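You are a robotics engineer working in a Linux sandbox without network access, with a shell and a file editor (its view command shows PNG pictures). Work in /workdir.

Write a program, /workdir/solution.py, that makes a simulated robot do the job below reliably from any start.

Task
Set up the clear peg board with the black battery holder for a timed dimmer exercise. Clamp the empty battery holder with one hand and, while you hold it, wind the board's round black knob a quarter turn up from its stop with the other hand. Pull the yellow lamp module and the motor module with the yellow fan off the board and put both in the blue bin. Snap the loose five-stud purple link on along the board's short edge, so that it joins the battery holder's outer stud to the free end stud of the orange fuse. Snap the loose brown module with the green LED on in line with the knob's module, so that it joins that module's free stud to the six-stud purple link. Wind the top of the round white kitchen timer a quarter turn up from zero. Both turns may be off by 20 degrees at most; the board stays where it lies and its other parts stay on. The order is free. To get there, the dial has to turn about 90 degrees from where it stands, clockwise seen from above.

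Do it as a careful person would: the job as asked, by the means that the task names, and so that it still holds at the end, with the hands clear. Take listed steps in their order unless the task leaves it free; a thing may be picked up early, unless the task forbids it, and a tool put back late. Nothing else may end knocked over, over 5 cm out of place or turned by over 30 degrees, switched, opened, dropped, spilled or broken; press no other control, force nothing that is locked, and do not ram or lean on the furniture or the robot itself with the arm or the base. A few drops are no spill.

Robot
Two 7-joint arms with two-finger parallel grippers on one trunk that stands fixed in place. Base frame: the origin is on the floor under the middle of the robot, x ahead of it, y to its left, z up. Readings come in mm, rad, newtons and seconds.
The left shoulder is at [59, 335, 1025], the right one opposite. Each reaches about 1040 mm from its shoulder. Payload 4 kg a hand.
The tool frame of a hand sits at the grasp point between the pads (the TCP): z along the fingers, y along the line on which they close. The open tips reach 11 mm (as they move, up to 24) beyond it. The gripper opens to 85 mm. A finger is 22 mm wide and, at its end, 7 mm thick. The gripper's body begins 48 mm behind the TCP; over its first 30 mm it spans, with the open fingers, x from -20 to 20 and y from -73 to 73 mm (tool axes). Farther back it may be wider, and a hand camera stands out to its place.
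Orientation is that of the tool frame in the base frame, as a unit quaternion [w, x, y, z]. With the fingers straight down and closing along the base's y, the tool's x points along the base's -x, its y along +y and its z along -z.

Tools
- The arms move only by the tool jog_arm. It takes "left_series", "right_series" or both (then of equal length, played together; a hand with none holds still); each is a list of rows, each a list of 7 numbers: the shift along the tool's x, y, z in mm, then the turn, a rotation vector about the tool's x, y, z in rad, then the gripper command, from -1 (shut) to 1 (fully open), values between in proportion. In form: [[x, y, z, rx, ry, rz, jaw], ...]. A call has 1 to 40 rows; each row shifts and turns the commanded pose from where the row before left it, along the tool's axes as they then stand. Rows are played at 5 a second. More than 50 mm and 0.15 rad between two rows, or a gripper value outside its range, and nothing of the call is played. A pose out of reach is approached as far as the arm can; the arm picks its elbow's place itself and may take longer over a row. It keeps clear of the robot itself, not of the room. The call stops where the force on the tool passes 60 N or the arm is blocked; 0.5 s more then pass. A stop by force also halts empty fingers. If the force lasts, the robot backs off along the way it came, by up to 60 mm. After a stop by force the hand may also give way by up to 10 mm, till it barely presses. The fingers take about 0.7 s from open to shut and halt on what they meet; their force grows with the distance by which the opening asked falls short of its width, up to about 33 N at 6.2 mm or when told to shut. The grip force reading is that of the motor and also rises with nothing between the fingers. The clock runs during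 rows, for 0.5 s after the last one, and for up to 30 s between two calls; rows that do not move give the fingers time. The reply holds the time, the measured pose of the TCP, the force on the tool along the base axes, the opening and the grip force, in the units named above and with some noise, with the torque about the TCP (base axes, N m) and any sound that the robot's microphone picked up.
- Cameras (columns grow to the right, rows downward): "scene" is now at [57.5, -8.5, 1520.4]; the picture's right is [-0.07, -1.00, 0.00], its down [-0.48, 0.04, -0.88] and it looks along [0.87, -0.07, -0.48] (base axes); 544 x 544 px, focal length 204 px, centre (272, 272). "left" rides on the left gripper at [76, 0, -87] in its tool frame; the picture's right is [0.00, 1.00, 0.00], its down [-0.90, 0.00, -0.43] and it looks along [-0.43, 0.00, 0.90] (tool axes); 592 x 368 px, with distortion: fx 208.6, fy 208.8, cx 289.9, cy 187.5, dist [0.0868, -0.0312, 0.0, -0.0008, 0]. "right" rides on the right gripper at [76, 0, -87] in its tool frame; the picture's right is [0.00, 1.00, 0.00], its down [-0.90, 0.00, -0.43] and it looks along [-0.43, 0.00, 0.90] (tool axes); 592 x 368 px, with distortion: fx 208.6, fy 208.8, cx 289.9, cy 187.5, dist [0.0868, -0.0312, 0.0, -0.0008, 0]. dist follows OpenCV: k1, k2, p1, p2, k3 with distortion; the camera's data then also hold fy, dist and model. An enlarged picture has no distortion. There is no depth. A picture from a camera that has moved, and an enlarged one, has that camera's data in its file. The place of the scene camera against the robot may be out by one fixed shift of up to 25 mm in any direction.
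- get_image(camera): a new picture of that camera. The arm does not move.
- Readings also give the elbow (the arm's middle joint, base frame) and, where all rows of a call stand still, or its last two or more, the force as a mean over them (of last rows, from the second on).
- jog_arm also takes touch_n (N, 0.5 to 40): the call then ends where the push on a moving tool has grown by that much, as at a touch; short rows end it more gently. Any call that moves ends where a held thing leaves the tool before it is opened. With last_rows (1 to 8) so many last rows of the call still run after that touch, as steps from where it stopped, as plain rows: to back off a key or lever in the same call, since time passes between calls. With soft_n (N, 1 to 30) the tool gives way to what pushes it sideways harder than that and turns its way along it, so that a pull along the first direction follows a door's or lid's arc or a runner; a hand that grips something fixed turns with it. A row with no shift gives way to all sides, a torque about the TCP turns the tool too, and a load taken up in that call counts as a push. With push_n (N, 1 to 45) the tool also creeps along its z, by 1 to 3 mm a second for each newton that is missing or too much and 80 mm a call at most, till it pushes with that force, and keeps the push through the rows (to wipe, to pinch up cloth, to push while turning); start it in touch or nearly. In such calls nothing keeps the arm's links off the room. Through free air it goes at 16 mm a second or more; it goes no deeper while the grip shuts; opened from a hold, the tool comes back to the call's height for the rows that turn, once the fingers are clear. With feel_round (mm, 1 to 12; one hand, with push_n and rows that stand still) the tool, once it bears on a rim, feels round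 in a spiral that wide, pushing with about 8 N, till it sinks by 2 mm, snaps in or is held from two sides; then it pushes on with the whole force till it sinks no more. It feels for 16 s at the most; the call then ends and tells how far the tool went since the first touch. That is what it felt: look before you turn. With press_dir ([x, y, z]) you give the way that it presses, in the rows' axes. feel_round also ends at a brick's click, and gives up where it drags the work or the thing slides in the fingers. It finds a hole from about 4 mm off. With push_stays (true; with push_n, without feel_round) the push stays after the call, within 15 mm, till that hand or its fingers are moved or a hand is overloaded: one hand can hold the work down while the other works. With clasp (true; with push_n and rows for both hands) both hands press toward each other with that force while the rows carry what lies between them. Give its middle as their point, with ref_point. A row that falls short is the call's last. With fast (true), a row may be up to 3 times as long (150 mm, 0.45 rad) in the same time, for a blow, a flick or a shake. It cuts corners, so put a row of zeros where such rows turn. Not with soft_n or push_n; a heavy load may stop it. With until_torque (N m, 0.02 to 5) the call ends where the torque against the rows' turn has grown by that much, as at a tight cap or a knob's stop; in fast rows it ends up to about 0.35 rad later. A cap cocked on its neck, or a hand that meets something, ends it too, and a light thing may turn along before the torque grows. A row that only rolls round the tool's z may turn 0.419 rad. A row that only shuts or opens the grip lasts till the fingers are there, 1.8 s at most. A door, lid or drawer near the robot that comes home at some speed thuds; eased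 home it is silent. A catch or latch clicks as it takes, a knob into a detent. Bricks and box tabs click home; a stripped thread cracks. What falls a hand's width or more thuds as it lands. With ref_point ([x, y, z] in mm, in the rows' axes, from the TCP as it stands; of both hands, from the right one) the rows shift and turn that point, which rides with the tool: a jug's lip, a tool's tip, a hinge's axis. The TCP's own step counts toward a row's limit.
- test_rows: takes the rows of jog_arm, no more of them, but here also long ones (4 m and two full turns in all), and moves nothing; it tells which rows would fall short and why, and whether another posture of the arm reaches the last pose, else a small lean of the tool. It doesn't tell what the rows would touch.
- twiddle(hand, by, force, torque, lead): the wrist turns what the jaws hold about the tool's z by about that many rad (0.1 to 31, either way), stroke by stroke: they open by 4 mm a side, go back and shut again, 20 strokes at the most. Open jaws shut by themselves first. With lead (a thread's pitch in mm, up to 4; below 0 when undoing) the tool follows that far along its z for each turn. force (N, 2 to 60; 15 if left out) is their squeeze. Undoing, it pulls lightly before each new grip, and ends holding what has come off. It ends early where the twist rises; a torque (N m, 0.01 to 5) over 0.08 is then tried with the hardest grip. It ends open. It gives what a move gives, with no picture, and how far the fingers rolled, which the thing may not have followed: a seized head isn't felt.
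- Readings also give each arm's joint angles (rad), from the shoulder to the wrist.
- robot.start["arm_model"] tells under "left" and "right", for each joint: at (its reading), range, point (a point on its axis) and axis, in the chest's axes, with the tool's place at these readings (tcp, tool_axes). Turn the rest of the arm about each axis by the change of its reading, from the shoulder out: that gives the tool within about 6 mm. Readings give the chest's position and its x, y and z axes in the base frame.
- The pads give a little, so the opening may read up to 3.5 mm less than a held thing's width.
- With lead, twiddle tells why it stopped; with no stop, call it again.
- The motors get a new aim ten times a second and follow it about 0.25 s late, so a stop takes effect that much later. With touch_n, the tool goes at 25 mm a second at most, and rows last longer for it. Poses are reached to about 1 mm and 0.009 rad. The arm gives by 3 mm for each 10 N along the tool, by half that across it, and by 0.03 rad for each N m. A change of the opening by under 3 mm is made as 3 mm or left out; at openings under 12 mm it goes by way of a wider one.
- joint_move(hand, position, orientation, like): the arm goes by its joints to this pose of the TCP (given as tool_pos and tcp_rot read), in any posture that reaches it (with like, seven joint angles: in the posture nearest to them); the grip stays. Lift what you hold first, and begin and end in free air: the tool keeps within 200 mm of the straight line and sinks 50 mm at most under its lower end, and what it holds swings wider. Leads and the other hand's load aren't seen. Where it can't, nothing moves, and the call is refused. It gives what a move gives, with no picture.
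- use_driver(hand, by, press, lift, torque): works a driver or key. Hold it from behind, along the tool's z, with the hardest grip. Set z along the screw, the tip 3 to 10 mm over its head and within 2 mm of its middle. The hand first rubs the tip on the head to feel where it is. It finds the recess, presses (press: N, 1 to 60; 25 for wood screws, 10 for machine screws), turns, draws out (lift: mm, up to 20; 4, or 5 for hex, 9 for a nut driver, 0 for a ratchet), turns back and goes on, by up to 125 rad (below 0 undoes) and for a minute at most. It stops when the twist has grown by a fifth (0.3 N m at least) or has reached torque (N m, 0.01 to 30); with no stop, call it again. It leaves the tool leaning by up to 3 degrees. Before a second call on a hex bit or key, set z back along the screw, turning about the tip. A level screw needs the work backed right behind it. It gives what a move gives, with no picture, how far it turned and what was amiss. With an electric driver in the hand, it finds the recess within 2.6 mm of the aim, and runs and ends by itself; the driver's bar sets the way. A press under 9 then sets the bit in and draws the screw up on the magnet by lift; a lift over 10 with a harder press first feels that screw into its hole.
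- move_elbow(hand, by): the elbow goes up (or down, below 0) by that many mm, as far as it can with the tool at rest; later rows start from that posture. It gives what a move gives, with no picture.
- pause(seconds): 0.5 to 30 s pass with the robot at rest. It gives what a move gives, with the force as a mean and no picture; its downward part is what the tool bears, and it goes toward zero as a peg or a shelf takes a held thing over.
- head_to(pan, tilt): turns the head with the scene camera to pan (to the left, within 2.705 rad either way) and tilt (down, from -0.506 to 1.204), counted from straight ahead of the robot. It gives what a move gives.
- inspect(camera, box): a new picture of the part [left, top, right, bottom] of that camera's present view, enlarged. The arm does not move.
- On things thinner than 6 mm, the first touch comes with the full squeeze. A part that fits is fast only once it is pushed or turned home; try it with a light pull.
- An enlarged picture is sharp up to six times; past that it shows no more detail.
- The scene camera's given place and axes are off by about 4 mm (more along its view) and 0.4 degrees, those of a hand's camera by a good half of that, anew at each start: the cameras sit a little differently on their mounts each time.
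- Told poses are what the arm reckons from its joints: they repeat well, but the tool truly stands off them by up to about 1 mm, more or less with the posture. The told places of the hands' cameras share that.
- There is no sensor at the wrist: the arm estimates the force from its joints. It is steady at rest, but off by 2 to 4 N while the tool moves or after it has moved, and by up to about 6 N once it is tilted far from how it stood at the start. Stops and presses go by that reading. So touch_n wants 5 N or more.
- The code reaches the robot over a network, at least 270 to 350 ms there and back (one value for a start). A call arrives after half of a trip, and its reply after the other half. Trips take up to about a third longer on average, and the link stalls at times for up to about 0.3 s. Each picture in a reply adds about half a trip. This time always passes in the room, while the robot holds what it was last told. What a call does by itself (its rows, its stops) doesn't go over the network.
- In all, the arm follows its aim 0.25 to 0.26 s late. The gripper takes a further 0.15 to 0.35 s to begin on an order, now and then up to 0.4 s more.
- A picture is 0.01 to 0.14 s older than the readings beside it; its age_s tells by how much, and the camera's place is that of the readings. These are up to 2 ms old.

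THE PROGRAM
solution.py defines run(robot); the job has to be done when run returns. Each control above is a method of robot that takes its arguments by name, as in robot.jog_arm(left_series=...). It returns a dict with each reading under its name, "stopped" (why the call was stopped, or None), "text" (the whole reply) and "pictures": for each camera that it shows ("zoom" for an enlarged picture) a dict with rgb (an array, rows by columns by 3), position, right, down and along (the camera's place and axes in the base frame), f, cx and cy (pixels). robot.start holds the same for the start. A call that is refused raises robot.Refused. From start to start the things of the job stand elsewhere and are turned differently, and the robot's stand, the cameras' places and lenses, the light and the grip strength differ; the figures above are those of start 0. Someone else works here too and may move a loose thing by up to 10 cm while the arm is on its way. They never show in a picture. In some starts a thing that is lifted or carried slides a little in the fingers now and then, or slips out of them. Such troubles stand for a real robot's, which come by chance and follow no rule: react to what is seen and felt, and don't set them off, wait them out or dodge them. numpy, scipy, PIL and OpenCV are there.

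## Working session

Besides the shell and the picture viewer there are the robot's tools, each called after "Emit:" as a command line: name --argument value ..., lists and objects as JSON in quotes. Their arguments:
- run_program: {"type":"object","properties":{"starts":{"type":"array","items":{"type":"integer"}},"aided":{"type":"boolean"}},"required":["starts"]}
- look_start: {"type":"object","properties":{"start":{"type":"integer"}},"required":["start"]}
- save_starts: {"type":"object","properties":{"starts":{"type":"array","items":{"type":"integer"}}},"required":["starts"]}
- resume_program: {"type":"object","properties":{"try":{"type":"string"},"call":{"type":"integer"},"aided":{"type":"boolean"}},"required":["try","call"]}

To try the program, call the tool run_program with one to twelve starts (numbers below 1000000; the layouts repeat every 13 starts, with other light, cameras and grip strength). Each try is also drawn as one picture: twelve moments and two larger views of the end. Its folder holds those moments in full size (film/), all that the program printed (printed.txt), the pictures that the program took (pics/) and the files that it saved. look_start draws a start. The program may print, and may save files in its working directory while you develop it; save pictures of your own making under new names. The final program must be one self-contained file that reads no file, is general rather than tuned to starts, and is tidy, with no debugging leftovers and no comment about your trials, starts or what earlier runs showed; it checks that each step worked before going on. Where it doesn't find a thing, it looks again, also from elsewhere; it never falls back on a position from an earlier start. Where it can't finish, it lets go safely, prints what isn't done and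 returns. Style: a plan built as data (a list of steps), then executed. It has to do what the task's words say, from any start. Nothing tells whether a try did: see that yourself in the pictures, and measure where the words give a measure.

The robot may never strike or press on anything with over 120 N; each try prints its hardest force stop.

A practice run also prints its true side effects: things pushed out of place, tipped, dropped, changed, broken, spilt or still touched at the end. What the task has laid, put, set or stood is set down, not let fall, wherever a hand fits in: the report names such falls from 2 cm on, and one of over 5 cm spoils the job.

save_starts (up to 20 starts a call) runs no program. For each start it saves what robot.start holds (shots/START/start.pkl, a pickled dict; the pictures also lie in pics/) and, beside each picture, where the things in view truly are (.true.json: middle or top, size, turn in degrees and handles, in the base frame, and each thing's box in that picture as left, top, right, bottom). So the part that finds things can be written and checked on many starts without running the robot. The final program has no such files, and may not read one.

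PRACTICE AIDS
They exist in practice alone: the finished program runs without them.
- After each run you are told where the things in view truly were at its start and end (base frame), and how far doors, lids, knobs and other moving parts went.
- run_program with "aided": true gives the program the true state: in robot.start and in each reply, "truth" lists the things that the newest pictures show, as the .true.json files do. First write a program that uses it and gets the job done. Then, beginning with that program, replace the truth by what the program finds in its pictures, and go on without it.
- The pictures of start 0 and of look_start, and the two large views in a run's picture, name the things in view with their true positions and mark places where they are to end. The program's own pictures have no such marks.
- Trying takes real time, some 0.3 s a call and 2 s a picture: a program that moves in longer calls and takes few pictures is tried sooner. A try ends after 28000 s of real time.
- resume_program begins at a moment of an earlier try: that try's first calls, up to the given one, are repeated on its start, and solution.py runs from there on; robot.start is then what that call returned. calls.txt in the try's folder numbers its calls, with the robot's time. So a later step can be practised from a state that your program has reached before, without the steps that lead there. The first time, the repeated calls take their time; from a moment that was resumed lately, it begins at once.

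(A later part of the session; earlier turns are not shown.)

View /tmp/m.png

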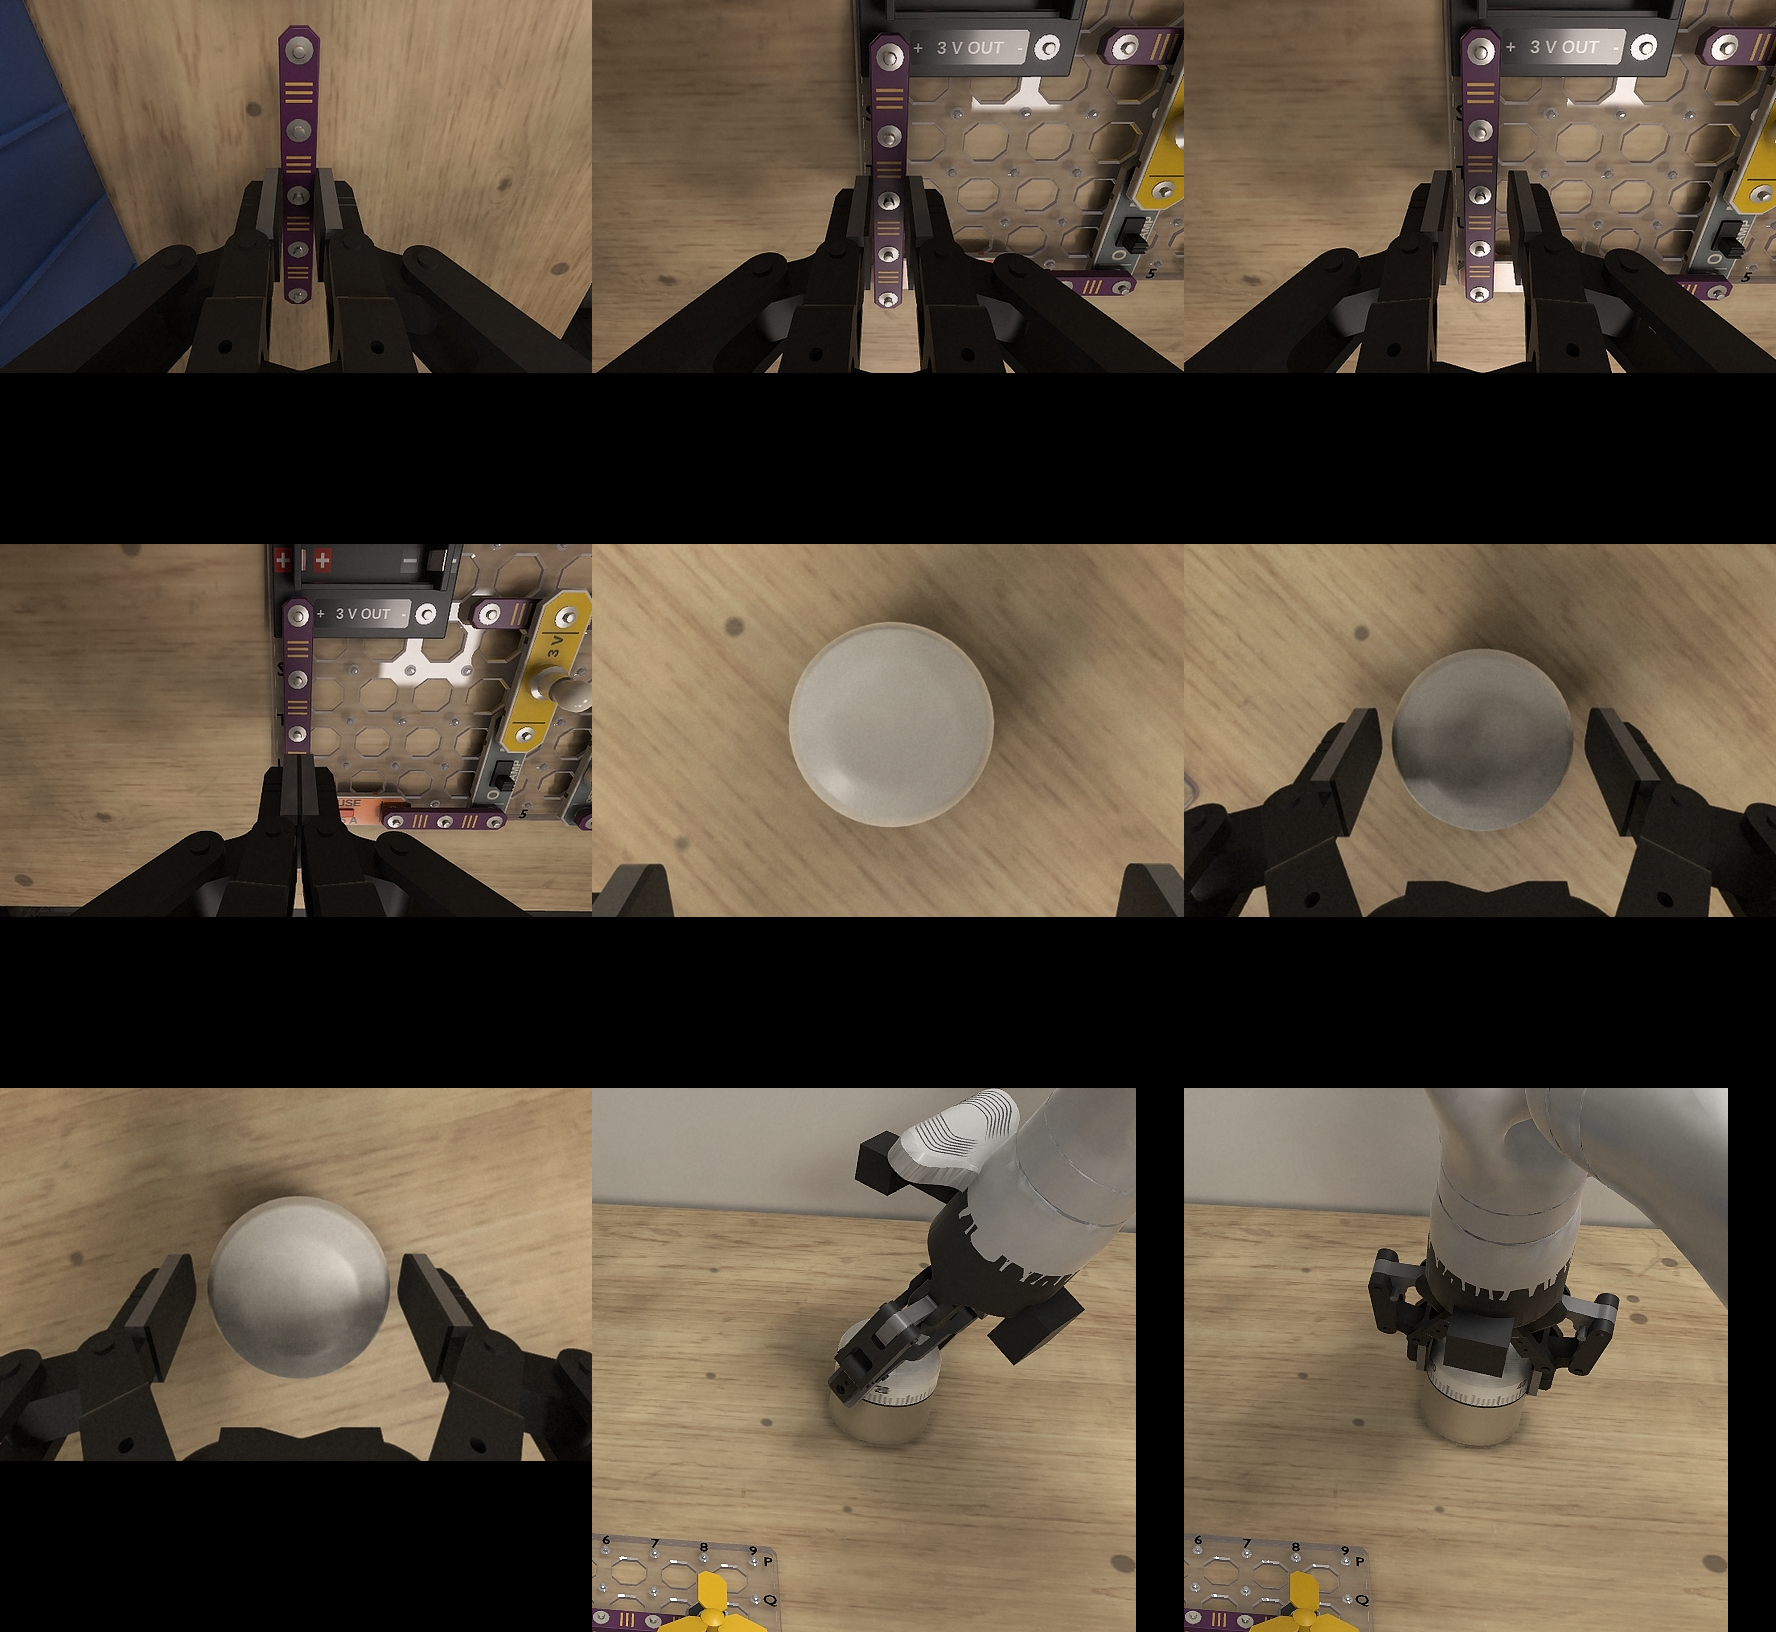

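```bash
cd /workdir; ls; ls dev runs; cat dev/base.py
```

```text
dev
pics
runs
shots
solution.py
start0
dev:
base.py
kin0.py
mont.py
rect.py

runs:
002_start0
003_start0
004_start11
005_start11
006_start11
007_start11
008_start11
009_start11
010_start11
import numpy as np, pickle, math
from scipy.spatial.transform import Rotation as Rot
from PIL import Image
np.set_printoptions(precision=2,suppress=True,linewidth=200)
def q2R(q): return Rot.from_quat([q[1],q[2],q[3],q[0]]).as_matrix()
def R2q(R):
    q=Rot.from_matrix(R).as_quat(); return [float(q[3]),float(q[0]),float(q[1]),float(q[2])]
DOWN=np.diag([-1.,1.,-1.])
def Rz(a): c,s=math.cos(a),math.sin(a); return np.array([[c,-s,0],[s,c,0],[0,0,1.]])
def Ry(a): c,s=math.cos(a),math.sin(a); return np.array([[c,0,s],[0,1,0],[-s,0,c]])
def Rx(a): c,s=math.cos(a),math.sin(a); return np.array([[1,0,0],[0,c,-s],[0,s,c]])
rad=math.radians
def tool(cam_az,pitch=0,roll=0):
    "cam_az: azimuth of tool x (camera side); pitch>0: fingers point toward the camera side"
    return Rz(rad(cam_az))@np.diag([1.,-1,-1])@Ry(rad(pitch))@Rx(rad(roll))
def wrap(a): return (a+np.pi)%(2*np.pi)-np.pi
LIM=np.array([3.054,2.199,3.054,2.53,3.054,2.042,3.054])
def ik(h,p,R,sw=0):
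    sg=1 if h=='left' else -1
    S=np.array([60,330*sg,1025.]); W=np.array(p)-309.5*R[:,2]; L1,L2=420.7,314.3
    d=np.linalg.norm(W-S)
    if d>L1+L2-0.5: return None
    n=(W-S)/d; a=(L1*L1-L2*L2+d*d)/(2*d); r=math.sqrt(L1*L1-a*a)
    up=np.array([0,0,1.])-n*n[2]; up/=np.linalg.norm(up); out=np.cross(up,n)*sg
    E=S+a*n+r*(math.cos(sw)*up+math.sin(sw)*out)
    u=(E-S)/L1; a1=math.atan2(u[1],u[0]); q2=math.acos(u[2]); M=Rz(a1)@Ry(q2)
    f=M.T@(W-E)/L2; a3=math.atan2(f[1],f[0]); q4=math.acos(f[2]); M=M@Rz(a3)@Ry(q4)
    T=M.T@R@np.diag([-1.,-1,1]); a5=math.atan2(T[1,2],T[0,2]); q6=math.acos(T[2,2]); a7=math.atan2(T[2,1],-T[2,0])
    return np.array([-sg*a1,q2,sg*a3,q4,sg*a5,q6,sg*a7])
def project(pic,P):
    d=np.array(P,float)-pic['position']
    x,y,z=d@pic['right'],d@pic['down'],d@pic['along']
    x/=z;y/=z
    if 'dist' in pic:
        k1,k2,p1,p2,k3=pic['dist']; r2=x*x+y*y; g=1+k1*r2+k2*r2*r2+k3*r2**3
        x,y=x*g+2*p1*x*y+p2*(r2+2*x*x),y*g+p1*(r2+2*y*y)+2*p2*x*y
    return pic['cx']+pic['f']*x,pic['cy']+pic.get('fy',pic['f'])*y
def J(w): return float(np.clip(w/42.5-1,-1,1))
STD=('time','left_','right_','chest','head')
class Bot:
    def __init__(s,robot):
        s.r=robot; s.last=robot.start; s.jaw={'left':1.,'right':1.}; s.n=0; s.pics=dict(robot.start.get('pictures',{})); s.cmd={h:s.meas(h) for h in ('left','right')}
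        for h in s.jaw: s.jaw[h]=-1. if s.last[h+'_gripper_force']>15 else J(s.last[h+'_width'])
    def meas(s,h): return np.array(s.last[h+'_tool_pos'],float),q2R(s.last[h+'_tcp_rot'])
    def pose(s,h): return s.cmd[h]
    def jog(s,h,rows,**k):
        s.last=s.r.jog_arm(**{h+'_series':rows},**k)
        p,R=s.cmd[h]
        for r in rows: p=p+R@np.array(r[:3]); R=R@Rot.from_rotvec(r[3:6]).as_matrix()
        s.cmd[h]=(p,R)
        if s.last['stopped'] or 'push_n' in k or np.linalg.norm(p-s.meas(h)[0])>6: s.cmd[h]=s.meas(h)
    def say(s,tag,h):
        L=s.last
        extra=[l for l in L['text'].split('\n') if not l.startswith(STD) and 'joints allow' not in l]
        print(f"{L['time']:.1f} {tag} {h[0]} p={L[h+'_tool_pos']} F={L[h+'_contact_force']} T={L[h+'_wrist_torque']} w={L[h+'_width']} g={L[h+'_gripper_force']}",'STOP' if L['stopped'] else '',[e[:150] for e in extra if 'as much as was asked' not in e] or '')
    def rows(s,h,p,R,step=45,rstep=0.14,jaw=None):
        p0,R0=s.pose(h)
        rv=Rot.from_matrix(R0.T@R).as_rotvec()
        n=max(1,int(np.ceil(max(np.linalg.norm(p-p0)/step,np.linalg.norm(rv)/rstep))))
        if jaw is not None: s.jaw[h]=jaw
        out=[];Rc=R0
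        for i in range(n):
            d=Rc.T@((p-p0)/n)
            out.append([*map(float,d),*map(float,rv/n),s.jaw[h]])
            Rc=Rc@Rot.from_rotvec(rv/n).as_matrix()
        return out
    def move(s,h,p,R=None,step=45,jaw=None,still=0,rstep=0.14,**k):
        if R is None: R=s.pose(h)[1]
        rows=s.rows(h,np.array(p,float),R,step,rstep,jaw=jaw)+[[0,0,0,0,0,0,s.jaw[h]]]*still
        for i in range(0,len(rows),40):
            s.jog(h,rows[i:i+40],**k)
            if s.last['stopped']: break
        s.say('move %s'%np.round(p,1),h)
        return s.last
    def raw(s,h,rows,**k):
        s.jog(h,[[*map(float,r),s.jaw[h]] for r in rows],**k); s.say('raw %s'%np.sum(rows,0),h); return s.last
    def shift(s,h,d,n=1,still=0,**k):
        R=s.pose(h)[1]; return s.raw(h,[[*(R.T@np.array(d,float)/n),0,0,0]]*n+[[0]*6]*still,**k)
    def grip(s,h,w):
        s.jaw[h]=J(w); return s.raw(h,[[0]*6]*2)
    def jm(s,h,p,R,sw=0.2):
        q=ik(h,p,R,sw)
        s.last=s.r.joint_move(hand=h,position=[float(x) for x in p],orientation=R2q(R),like=[float(x) for x in q])
        s.cmd[h]=(np.array(p,float),R)
        s.say('jm %s'%np.round(p,1),h); print('    like',q,'got',s.last[h+'_joint angles'])
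    def save(s,pic,name):
        Image.fromarray(pic['rgb']).save(name+'.png'); pickle.dump(pic,open(name+'.pkl','wb'))
    def get(s,cam,name=None):
        r=s.r.get_image(camera=cam); p=r['pictures'][cam]; s.pics[cam]=p; s.truth=r.get('truth')
        if name: s.save(p,name)
        return p
    def zoom(s,cam,P,name,k=6,fresh=False):
        pic=s.get(cam) if fresh or cam not in s.pics else s.pics[cam]
        u,v=project(pic,P); H,W=pic['rgb'].shape[:2]
        w,h=W/k/2,H/k/2
        u=min(max(u,w),W-w); v=min(max(v,h),H-h)
        r=s.r.inspect(camera=cam,box=[u-w,v-h,u+w,v+h]); s.save(r['pictures']['zoom'],name); s.truth=r.get('truth')
    def tr(s,*names):
        for t in s.truth or []:
            if any(n in t['name'] for n in names): print('      T',t['name'],t['centre'],'yaw',t.get('yaw'),'tilt',t.get('tilt'),t.get('now',''))
class Frame:
    def __init__(s,x,y,yaw): s.c=np.array([x,y,0.]); s.yaw=yaw; s.R=Rz(rad(yaw))
    def __call__(s,x,y,z): return s.c+s.R@np.array([x,y,z],float)
def pause(b,t,h):
    b.last=b.r.pause(seconds=t); b.say('pause',h)
```

```bash
cd /workdir; cat solution.py | tail -80; cat dev/rect.py dev/mont.py dev/kin0.py; cat shots/11/pics/*scene*.true.json | head -c 6000
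```

```text
            s.jog(h,rows[i:i+40],**k)
            if s.last['stopped']: break
        s.say('move %s'%np.round(p,1),h)
        return s.last
    def raw(s,h,rows,**k):
        s.jog(h,[[*map(float,r),s.jaw[h]] for r in rows],**k); s.say('raw %s'%np.sum(rows,0),h); return s.last
    def shift(s,h,d,n=1,still=0,**k):
        R=s.pose(h)[1]; return s.raw(h,[[*(R.T@np.array(d,float)/n),0,0,0]]*n+[[0]*6]*still,**k)
    def grip(s,h,w):
        s.jaw[h]=J(w); return s.raw(h,[[0]*6]*2)
    def jm(s,h,p,R,sw=0.2):
        q=ik(h,p,R,sw)
        s.last=s.r.joint_move(hand=h,position=[float(x) for x in p],orientation=R2q(R),like=[float(x) for x in q])
        s.cmd[h]=(np.array(p,float),R)
        s.say('jm %s'%np.round(p,1),h); print('    like',q,'got',s.last[h+'_joint angles'])
    def save(s,pic,name):
        Image.fromarray(pic['rgb']).save(name+'.png'); pickle.dump(pic,open(name+'.pkl','wb'))
    def get(s,cam,name=None):
        r=s.r.get_image(camera=cam); p=r['pictures'][cam]; s.pics[cam]=p; s.truth=r.get('truth')
        if name: s.save(p,name)
        return p
    def zoom(s,cam,P,name,k=6,fresh=False):
        pic=s.get(cam) if fresh or cam not in s.pics else s.pics[cam]
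        u,v=project(pic,P); H,W=pic['rgb'].shape[:2]
        w,h=W/k/2,H/k/2
        u=min(max(u,w),W-w); v=min(max(v,h),H-h)
        r=s.r.inspect(camera=cam,box=[u-w,v-h,u+w,v+h]); s.save(r['pictures']['zoom'],name); s.truth=r.get('truth')
    def tr(s,*names):
        for t in s.truth or []:
            if any(n in t['name'] for n in names): print('      T',t['name'],t['centre'],'yaw',t.get('yaw'),'tilt',t.get('tilt'),t.get('now',''))
class Frame:
    def __init__(s,x,y,yaw): s.c=np.array([x,y,0.]); s.yaw=yaw; s.R=Rz(rad(yaw))
    def __call__(s,x,y,z): return s.c+s.R@np.array([x,y,z],float)
def pause(b,t,h):
    b.last=b.r.pause(seconds=t); b.say('pause',h)
def run(robot):
    b=Bot(robot); B=Frame(541,70,-90)
    b.move('right',[400,-250,1150],None)
    h='left'
    b.jm(h,[571,280,1030],tool(-90))
    b.move(h,[571,280,960],jaw=J(26))
    b.move(h,[571,280,925.5],step=5,touch_n=6)
    b.grip(h,0)
    b.shift(h,[0,0,60],n=4)
    b.zoom(h,b.pose(h)[0]-[0,0,20],'in',1.5,True); b.tr('five')
    R=tool(0)
    b.move(h,B(-126,-28,990),R)
    b.move(h,B(-126,-28,945),step=15)
    b.zoom(h,B(-126,-28,920),'a',1.5,True); b.tr('five','board')
    b.move(h,B(-126,-28,930),step=1,touch_n=5)
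    b.grip(h,22)
    b.zoom(h,B(-126,-28,920),'b',1.5,True); b.tr('five','board')
    b.move(h,B(-126,-28,958),R)
    b.grip(h,0)
    b.move(h,B(-126,-28,935),step=1,touch_n=5)
    for f in [10,15,18,21,25,30]:
        b.raw(h,[[0]*6]*5,push_n=f)
        if 'snap' in b.last['text']: break
    b.shift(h,[0,0,40],n=8)
    b.zoom(h,B(-126,-28,920),'c',1.5,True); b.tr('five','board')
    b.move(h,[400,400,1100],R)
    h='right'
    c=np.array([764,-139,0.]); az=15
    R=tool(az+30,25)
    tip=c+[0,0,943]
    b.jm(h,tip-R[:,2]*100,R)
    b.zoom(h,c+[0,0,940],'t0',3,True); b.tr('dial','timer')
    b.move(h,tip-R[:,2]*40,R,jaw=J(78))
    b.move(h,tip-R[:,2]*10,R,step=5,touch_n=6)
    b.zoom(h,c+[0,0,940],'t1',1.5,True); b.tr('dial','timer')
    b.zoom('scene',c+[0,0,940],'ts0',6,True)
    b.grip(h,0)
    for k in range(6):
        R=tool(az+30-10*(k+1),25)
        b.move(h,tip-R[:,2]*10,R,rstep=0.05,still=2); b.get(h); b.tr('dial','timer')
    b.zoom('scene',c+[0,0,940],'ts1',6,True)
    b.grip(h,78)
    for k in range(3):
        pause(b,20,h); b.get(h); b.tr('dial','timer')
    b.zoom(h,c+[0,0,940],'t2',1.5,True)
import sys,pickle,cv2,numpy as np
sys.path.insert(0,'/workdir/dev')
from base import *
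def proj(pic,P):
    d=P-pic['position']; z=d@pic['along']; x=d@pic['right']/z; y=d@pic['down']/z
    if 'dist' in pic:
        k1,k2,p1,p2,k3=pic['dist']; r2=x*x+y*y; g=1+k1*r2+k2*r2*r2+k3*r2**3
        x,y=x*g+2*p1*x*y+p2*(r2+2*x*x),y*g+p1*(r2+2*y*y)+2*p2*x*y
    return np.stack([pic['cx']+pic['f']*x,pic['cy']+pic.get('fy',pic['f'])*y],-1)
def rect(pic,B,c,half,z,s=6,grid=10):
    xs=np.arange(-half[0],half[0],1/s)+c[0]; ys=c[1]-np.arange(-half[1],half[1],1/s)
    X,Y=np.meshgrid(xs,ys); P=np.stack([X,Y,np.full_like(X,z)],-1)@B.R.T+B.c
    uv=proj(pic,P).astype(np.float32)
    im=cv2.remap(pic['rgb'],uv[...,0]-0.5,uv[...,1]-0.5,cv2.INTER_CUBIC)
    if grid:
        o=im.copy()
        for g in np.arange(-300,300,grid):
            u=int(round((g+half[0])*s)); v=int(round((g+half[1])*s))
            col=(255,0,0) if g==0 else (0,255,255)
            cv2.line(o,(u,0),(u,9999),col,1); cv2.line(o,(0,v),(9999,v),col,1)
        im=cv2.addWeighted(im,0.7,o,0.3,0)
    return im
def L(f): return pickle.load(open(f,'rb'))
if __name__=='__main__':
    B=Frame(639,70,-90); d='/workdir/runs/003_start0/'
    ims=[rect(L(d+'b0_fan.pkl'),B,(98,0),(45,45),950),rect(L(d+'b1_fan.pkl'),B,(98,0),(45,45),950),rect(L(d+'b0_knob.pkl'),B,(42,-56),(45,45),931),
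    rect(L(d+'l0_hold.pkl'),B,(-98,49),(45,45),912),rect(L(d+'l0_hold.pkl'),B,(-98,49),(45,45),926),rect(L(d+'b1_hold.pkl'),B,(-98,49),(45,45),926)]
    ims=[np.clip(255*(i/255.)**0.65,0,255).astype(np.uint8) for i in ims]
    Image.fromarray(np.vstack([np.hstack(ims[:3]),np.hstack(ims[3:])])).save('/tmp/m.png')
import sys
from PIL import Image
def mont(files,cols,out,scale=1):
    ims=[Image.open(f).convert('RGB') for f in files]
    w=max(i.width for i in ims);h=max(i.height for i in ims)
    rows=(len(ims)+cols-1)//cols
    W=Image.new('RGB',(w*cols,h*rows))
    for k,i in enumerate(ims): W.paste(i,((k%cols)*w,(k//cols)*h))
    if scale!=1: W=W.resize((int(W.width*scale),int(W.height*scale)),Image.LANCZOS)
    W.save(out)
if __name__=='__main__':
    mont(sys.argv[3:],int(sys.argv[1]),'/tmp/m.png',float(sys.argv[2]))
import numpy as np, pickle
from scipy.spatial.transform import Rotation as Rot
def rod(a,t):
    K=np.array([[0,-a[2],a[1]],[a[2],0,-a[0]],[-a[1],a[0],0]])
    return np.eye(3)+np.sin(t)*K+(1-np.cos(t))*K@K
class Arm:
    def __init__(s,start,h):
        m=start['arm_model'][h]; c=np.array(start['chest position'])
        s.q0=np.array(m['at']); s.lim=np.array(m['range']); s.P=np.array(m['point'])+c
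        s.A=np.array(m['axis']); s.A/=np.linalg.norm(s.A,axis=1)[:,None]
        s.tcp=np.array(m['tcp'])+c; s.R0=np.array(m['tool_axes']).T
    def fk(s,q):
        R=np.eye(3);t=np.zeros(3);P=[];A=[]
        for i in range(7):
            P.append(R@s.P[i]+t);A.append(R@s.A[i])
            Ri=rod(s.A[i],q[i]-s.q0[i]); t=t+R@(s.P[i]-Ri@s.P[i]); R=R@Ri
        return R@s.tcp+t,R@s.R0,np.array(P),np.array(A)
if __name__=='__main__':
    np.set_printoptions(precision=2,suppress=True)
    for k in [0,1,5]:
        st=pickle.load(open(f'shots/{k}/start.pkl','rb'))
        for h in ['left','right']:
            a=Arm(st,h); p,R,P,A=a.fk(np.zeros(7)); print(k,h,p,'\n',R,'\n',np.c_[P,A]); print(st[h+'_joint angles'])
    st=pickle.load(open(f'shots/0/start.pkl','rb'))
    a=Arm(st,'right'); print(a.fk([0.283, 0.958, -0.103, 0.463, -0.056, 2.058, 2.766])[0],[574.6, -129.7, 1025.4])
    a=Arm(st,'left'); print(a.fk([-0.098, 0.85, -0.045, 0.527, 0.061, 2.047, -3.06])[0],[595.6, 383.2, 1066.5])
{"time_s": 0.0, "things": [{"name": "battery holder", "centre": [590.0, 168.0, 915.0], "size": [78.0, 63.0, 21.0], "yaw": -90.0, "tilt": 0, "foot_top_z": [905.0, 926.0], "box": [234, 308, 260, 326]}, {"name": "dimmer knob", "centre": [485.0, 28.0, 924.0], "handles": [[485.0, 28.0, 925.0]], "moves": "turns", "axis": [0.0, 0.0, -1.0], "pivot": [485.0, 28.0, 912.0], "now": 0.0, "shut_open": [0.0, 270.0], "box": [284, 342, 290, 349]}, {"name": "lamp module", "centre": [541.0, 84.0, 928.0], "size": [22.0, 78.0, 33.0], "yaw": -90.0, "tilt": 0, "foot_top_z": [912.0, 945.0], "box": [266, 320, 275, 341]}, {"name": "spares bin", "centre": [766.0, 292.0, 962.0], "size": [150.0, 235.0, 125.0], "yaw": 6.0, "tilt": 0, "foot_top_z": [900.0, 1025.0], "handles": [[779.0, 178.0, 965.0]], "box": [184, 248, 254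, 296]}, {"name": "fan motor", "centre": [541.0, -28.0, 929.0], "size": [22.0, 78.0, 34.0], "yaw": -90.0, "tilt": 0, "foot_top_z": [912.0, 946.0], "box": [303, 323, 310, 344]}, {"name": "practice board", "centre": [541.0, 70.0, 904.0], "size": [279.0, 195.0, 7.0], "yaw": -90.0, "tilt": 0, "foot_top_z": [900.0, 907.0], "box": [224, 308, 321, 366]}, {"name": "dial", "centre": [764.0, -139.0, 948.0], "moves": "turns", "axis": [0.0, 0.0, -1.0], "pivot": [764.0, -139.0, 939.0], "now": 0.0, "shut_open": [0.0, 355.0], "box": [328, 276, 344, 290]}, {"name": "medium link", "centre": [457.0, 112.0, 917.0], "size": [70.0, 13.0, 10.0], "yaw": -90.0, "tilt": 0, "foot_top_z": [912.0, 922.0], "box": [245, 349, 270, 356]}, {"name": "fuse module", "centre": [457.0, 168.0, 910.0], "size": [78.0, 22.0, 10.0], "yaw": -90.0, "tilt": 0, "foot_top_z": [905.0, 915.0], "box": [225, 348, 252, 357]}, {"name": "lamp switch module", "centre": [485.0, 84.0, 910.0], "size": [22.0, 78.0, 10.0], "yaw": -90.0, "tilt": 0, "foot_top_z": [905.0, 915.0], "box": [263, 340, 273, 359]}, {"name": "green led module", "centre": [441.0, -150.0, 906.0], "size": [22.0, 78.0, 12.0], "yaw": 0.0, "tilt": 0, "foot_top_z": [900.0, 912.0], "box": [336, 364, 366, 374]}, {"name": "fan", "centre": [541.0, -28.0, 950.0], "moves": "turns", "axis": [0.0, 0.0, 1.0], "pivot": [541.0, -28.0, 919.0], "now": -0.0, "shut_open": [0.0, 360.0], "box": [298, 318, 317, 332]}, {"name": "medium link", "centre": [457.0, 0.0, 917.0], "size": [70.0, 13.0, 10.0], "yaw": -90.0, "tilt": 0, "foot_top_z": [912.0, 922.0], "box": [284, 353, 309, 359]}, {"name": "fan key", "centre": [485.0, -28.0, 920.0], "moves": "slides", "axis": [0.0, 0.0, -1.0], "now": -0.0, "shut_open": [0.0, 3.0]}, {"name": "dimmer module", "centre": [485.0, 28.0, 911.0], "size":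 [22.0, 78.0, 12.0], "yaw": -90.0, "tilt": 0, "foot_top_z": [905.0, 917.0], "box": [283, 337, 292, 360]}, {"name": "push key module", "centre": [485.0, -28.0, 911.0], "size": [22.0, 78.0, 12.0], "yaw": -90.0, "tilt": 0, "foot_top_z": [905.0, 917.0], "box": [302, 343, 310, 362]}]}
```

```bash
cd /workdir; cat runs/010_start11/printed.txt | tail -60; cat runs/010_start11/calls.txt | tail -50; ls runs/010_start11; python3 dev/mont.py 3 0.8 runs/010_start11/t0.png runs/010_start11/t1.png runs/010_start11/t2.png runs/010_start11/ts0.png runs/010_start11/ts1.png
```

```text
    like [-0.1   0.52 -0.35  1.24  0.17  1.41  1.34] got [-0.099, 0.532, -0.342, 1.227, 0.173, 1.41, 1.346]
7.8 move [571 280 960] l p=[571.1, 279.8, 960.0] F=[-0.6, -0.2, -1.6] T=[-0.04, -0.07, -0.06] w=25.5 g=0.1  
10.0 move [571.  280.  925.5] l p=[571.2, 279.8, 925.4] F=[-0.2, -0.2, 0.1] T=[-0.04, -0.03, 0.12] w=25.5 g=0.1  
11.6 raw [0 0 0 0 0 0] l p=[571.2, 279.7, 925.9] F=[-0.3, -0.1, 0.4] T=[-0.04, -0.05, 0.13] w=13.3 g=33.1  
13.2 raw [  0.   0. -60.   0.   0.   0.] l p=[571.5, 280.0, 986.0] F=[0.0, -1.1, -1.4] T=[0.26, 0.04, -0.04] w=13.3 g=32.4  
      T five-stud link [571.0, 280.0, 965.0] yaw 0.0 tilt 0 
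17.4 move [513. 196. 990.] l p=[513.0, 196.5, 990.5] F=[-1.7, -0.5, -0.9] T=[0.01, -0.15, 0.02] w=13.3 g=32.7  
18.8 move [513. 196. 945.] l p=[513.0, 196.5, 945.6] F=[-0.3, 0.4, -1.5] T=[-0.18, -0.05, -0.1] w=13.3 g=32.3  
      T practice board [541.0, 70.0, 904.0] yaw -90.0 tilt 0 
      T five-stud link [512.0, 197.0, 923.0] yaw 90.0 tilt 0 
22.6 move [513. 196. 930.] l p=[513.1, 196.4, 941.2] F=[-1.4, 0.2, -0.8] T=[-0.15, -0.09, 0.06] w=13.3 g=33.0 STOP 
24.1 raw [0 0 0 0 0 0] l p=[513.1, 196.4, 941.2] F=[-1.5, -0.3, -1.5] T=[-0.1, -0.11, 0.07] w=21.8 g=0.1  
      T practice board [541.0, 70.0, 904.0] yaw -90.0 tilt 0 
      T five-stud link [512.0, 197.0, 918.0] yaw 90.0 tilt 0 
26.2 move [513. 196. 958.] l p=[513.1, 195.5, 957.8] F=[-1.2, 0.0, -2.1] T=[-0.11, -0.26, 0.04] w=21.8 g=0.1  
28.0 raw [0 0 0 0 0 0] l p=[513.0, 195.6, 957.6] F=[-1.2, 0.0, -1.9] T=[-0.09, -0.25, 0.05] w=0.0 g=24.9  
31.8 move [513. 196. 935.] l p=[512.9, 195.3, 947.3] F=[-1.4, -0.2, -0.6] T=[0.0, -0.16, 0.05] w=0.0 g=25.3 STOP 
33.6 raw [0 0 0 0 0 0] l p=[513.2, 195.4, 946.6] F=[-1.7, -0.8, 9.5] T=[0.06, -0.04, -0.02] w=0.0 g=22.5  
35.4 raw [0 0 0 0 0 0] l p=[513.1, 195.1, 945.8] F=[-4.9, -0.5, 15.1] T=[0.1, 0.0, 0.05] w=0.0 g=23.2  ['heard: snap']
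37.7 raw [  0.32   0.16 -40.     0.     0.     0.  ] l p=[512.5, 195.3, 975.7] F=[0.2, 0.0, -2.5] T=[-0.08, -0.01, 0.06] w=0.0 g=25.2  
      T practice board [541.0, 70.0, 904.0] yaw -90.0 tilt 0 
      T five-stud link [513.0, 196.0, 917.0] yaw 90.0 tilt 0 
41.5 move [ 400  400 1100] l p=[400.4, 399.7, 1098.0] F=[-0.9, -0.8, -1.4] T=[0.03, -0.09, 0.11] w=0.0 g=24.6  
49.0 jm [ 734.1 -168.9 1033.6] r p=[734.2, -169.1, 1033.7] F=[-0.4, -0.9, -1.3] T=[0.2, -0.34, -0.15] w=85.1 g=0.1  
    like [-0.    0.72 -0.27  0.96 -0.07  1.12  0.63] got [0.002, 0.723, -0.26, 0.956, -0.086, 1.119, 0.644]
      T dial [764.0, -139.0, 948.0] yaw None tilt None 0.0
      T kitchen timer [764.0, -139.0, 917.0] yaw 137.0 tilt 0 
51.3 move [ 752.  -151.   979.3] r p=[752.2, -150.4, 979.6] F=[-1.6, -0.1, 1.2] T=[-0.17, -0.25, -0.28] w=78.4 g=0.2  
53.5 move [ 761.  -142.   952.1] r p=[761.2, -141.8, 951.8] F=[-0.8, -0.3, -0.6] T=[0.09, -0.34, -0.35] w=78.1 g=0.1  
      T dial [764.0, -139.0, 948.0] yaw None tilt None 0.0
      T kitchen timer [764.0, -139.0, 917.0] yaw 137.0 tilt 0 
57.9 raw [0 0 0 0 0 0] r p=[761.3, -142.0, 952.3] F=[-0.7, -0.5, -0.5] T=[0.08, -0.37, -0.4] w=62.2 g=32.4  
59.9 move [ 760.5 -141.4  952.1] r p=[760.2, -141.6, 952.5] F=[0.0, 1.0, -0.3] T=[-0.12, -0.23, -0.31] w=62.2 g=32.8  
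      T dial [764.0, -139.0, 948.0] yaw None tilt None 1.1
      T kitchen timer [764.0, -139.0, 917.0] yaw 128.0 tilt 0 
62.3 move [ 760.2 -140.8  952.1] r p=[760.3, -141.3, 952.5] F=[-1.2, 0.2, 0.4] T=[-0.18, -0.18, -0.28] w=62.2 g=32.8  
      T dial [764.0, -139.0, 948.0] yaw None tilt None 1.2
      T kitchen timer [764.0, -139.0, 917.0] yaw 118.0 tilt 0 
64.7 move [ 759.9 -140.1  952.1] r p=[760.1, -140.0, 952.5] F=[-0.3, -1.0, 2.5] T=[-0.09, -0.22, -0.2] w=62.2 g=32.7  
      T dial [764.0, -139.0, 948.0] yaw None tilt None 1.3
      T kitchen timer [764.0, -139.0, 917.0] yaw 108.0 tilt 0 
67.1 move [ 759.8 -139.4  952.1] r p=[759.7, -139.3, 952.6] F=[-1.0, -1.0, 3.9] T=[-0.05, -0.18, -0.24] w=62.2 g=33.3  
      T dial [764.0, -139.0, 948.0] yaw None tilt None 1.6
      T kitchen timer [764.0, -139.0, 917.0] yaw 98.0 tilt 0 
69.5 move [ 759.8 -138.6  952.1] r p=[758.9, -138.6, 952.8] F=[-1.9, -0.4, 3.7] T=[0.04, -0.32, -0.21] w=62.2 g=32.7  
      T dial [763.0, -139.0, 948.0] yaw None tilt None 1.9
      T kitchen timer [763.0, -139.0, 917.0] yaw 88.0 tilt 0 
72.0 move [ 759.9 -137.9  952.1] r p=[759.0, -137.7, 952.7] F=[-2.4, -0.7, 4.2] T=[0.23, -0.08, -0.12] w=62.2 g=32.6  
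      T dial [763.0, -139.0, 948.0] yaw None tilt None 2.0
      T kitchen timer [763.0, -139.0, 917.0] yaw 79.0 tilt 0 
75.0 raw [0 0 0 0 0 0] r p=[759.7, -137.2, 951.8] F=[-0.3, 0.6, 0.9] T=[0.16, -0.24, -0.19] w=78.1 g=0.0  
95.8 pause r p=[759.7, -137.3, 951.9] F=[-0.2, 0.6, 0.9] T=[0.15, -0.25, -0.19] w=78.1 g=0.0  
      T dial [763.0, -139.0, 948.0] yaw None tilt None 1.0
      T kitchen timer [763.0, -139.0, 917.0] yaw 79.0 tilt 0 
117.0 pause r p=[759.7, -137.3, 951.8] F=[-0.3, 0.5, 0.9] T=[0.17, -0.26, -0.18] w=78.1 g=0.0  
      T dial [763.0, -139.0, 948.0] yaw None tilt None 1.0
      T kitchen timer [763.0, -139.0, 917.0] yaw 79.0 tilt 0 
138.2 pause r p=[759.7, -137.2, 951.8] F=[-0.2, 0.6, 0.8] T=[0.17, -0.25, -0.19] w=78.1 g=0.0  
      T dial [763.0, -139.0, 948.0] yaw None tilt None 1.0
      T kitchen timer [763.0, -139.0, 917.0] yaw 79.0 tilt 0 
9 17.4 s jog_arm
10 18.8 s jog_arm
11 19.1 s get_image
12 19.5 s inspect
13 22.6 s jog_arm
14 24.1 s jog_arm
15 24.4 s get_image
16 24.9 s inspect
17 26.2 s jog_arm
18 28.0 s jog_arm
19 31.8 s jog_arm
20 33.6 s jog_arm
21 35.4 s jog_arm
22 37.7 s jog_arm
23 38.0 s get_image
24 38.5 s inspect
25 41.5 s jog_arm
26 49.0 s joint_move
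27 49.3 s get_image
28 49.8 s inspect
29 51.3 s jog_arm
30 53.5 s jog_arm
31 53.8 s get_image
32 54.2 s inspect
33 54.8 s get_image
34 55.2 s inspect
35 57.9 s jog_arm
36 59.9 s jog_arm
37 60.1 s get_image
38 62.3 s jog_arm
39 62.6 s get_image
40 64.7 s jog_arm
41 65.0 s get_image
42 67.1 s jog_arm
43 67.4 s get_image
44 69.5 s jog_arm
45 69.8 s get_image
46 72.0 s jog_arm
47 72.2 s get_image
48 72.7 s get_image
49 73.1 s inspect
50 75.0 s jog_arm
51 95.8 s pause
52 96.1 s get_image
53 117.0 s pause
54 117.3 s get_image
55 138.2 s pause
56 138.5 s get_image
57 139.0 s get_image
58 139.4 s inspect
a.pkl
a.png
b.pkl
b.png
c.pkl
c.png
calls.txt
film
film.png
in.pkl
in.png
pics
printed.txt
solution.py
t0.pkl
t0.png
t1.pkl
t1.png
t2.pkl
t2.png
ts0.pkl
ts0.png
ts1.pkl
ts1.png
```

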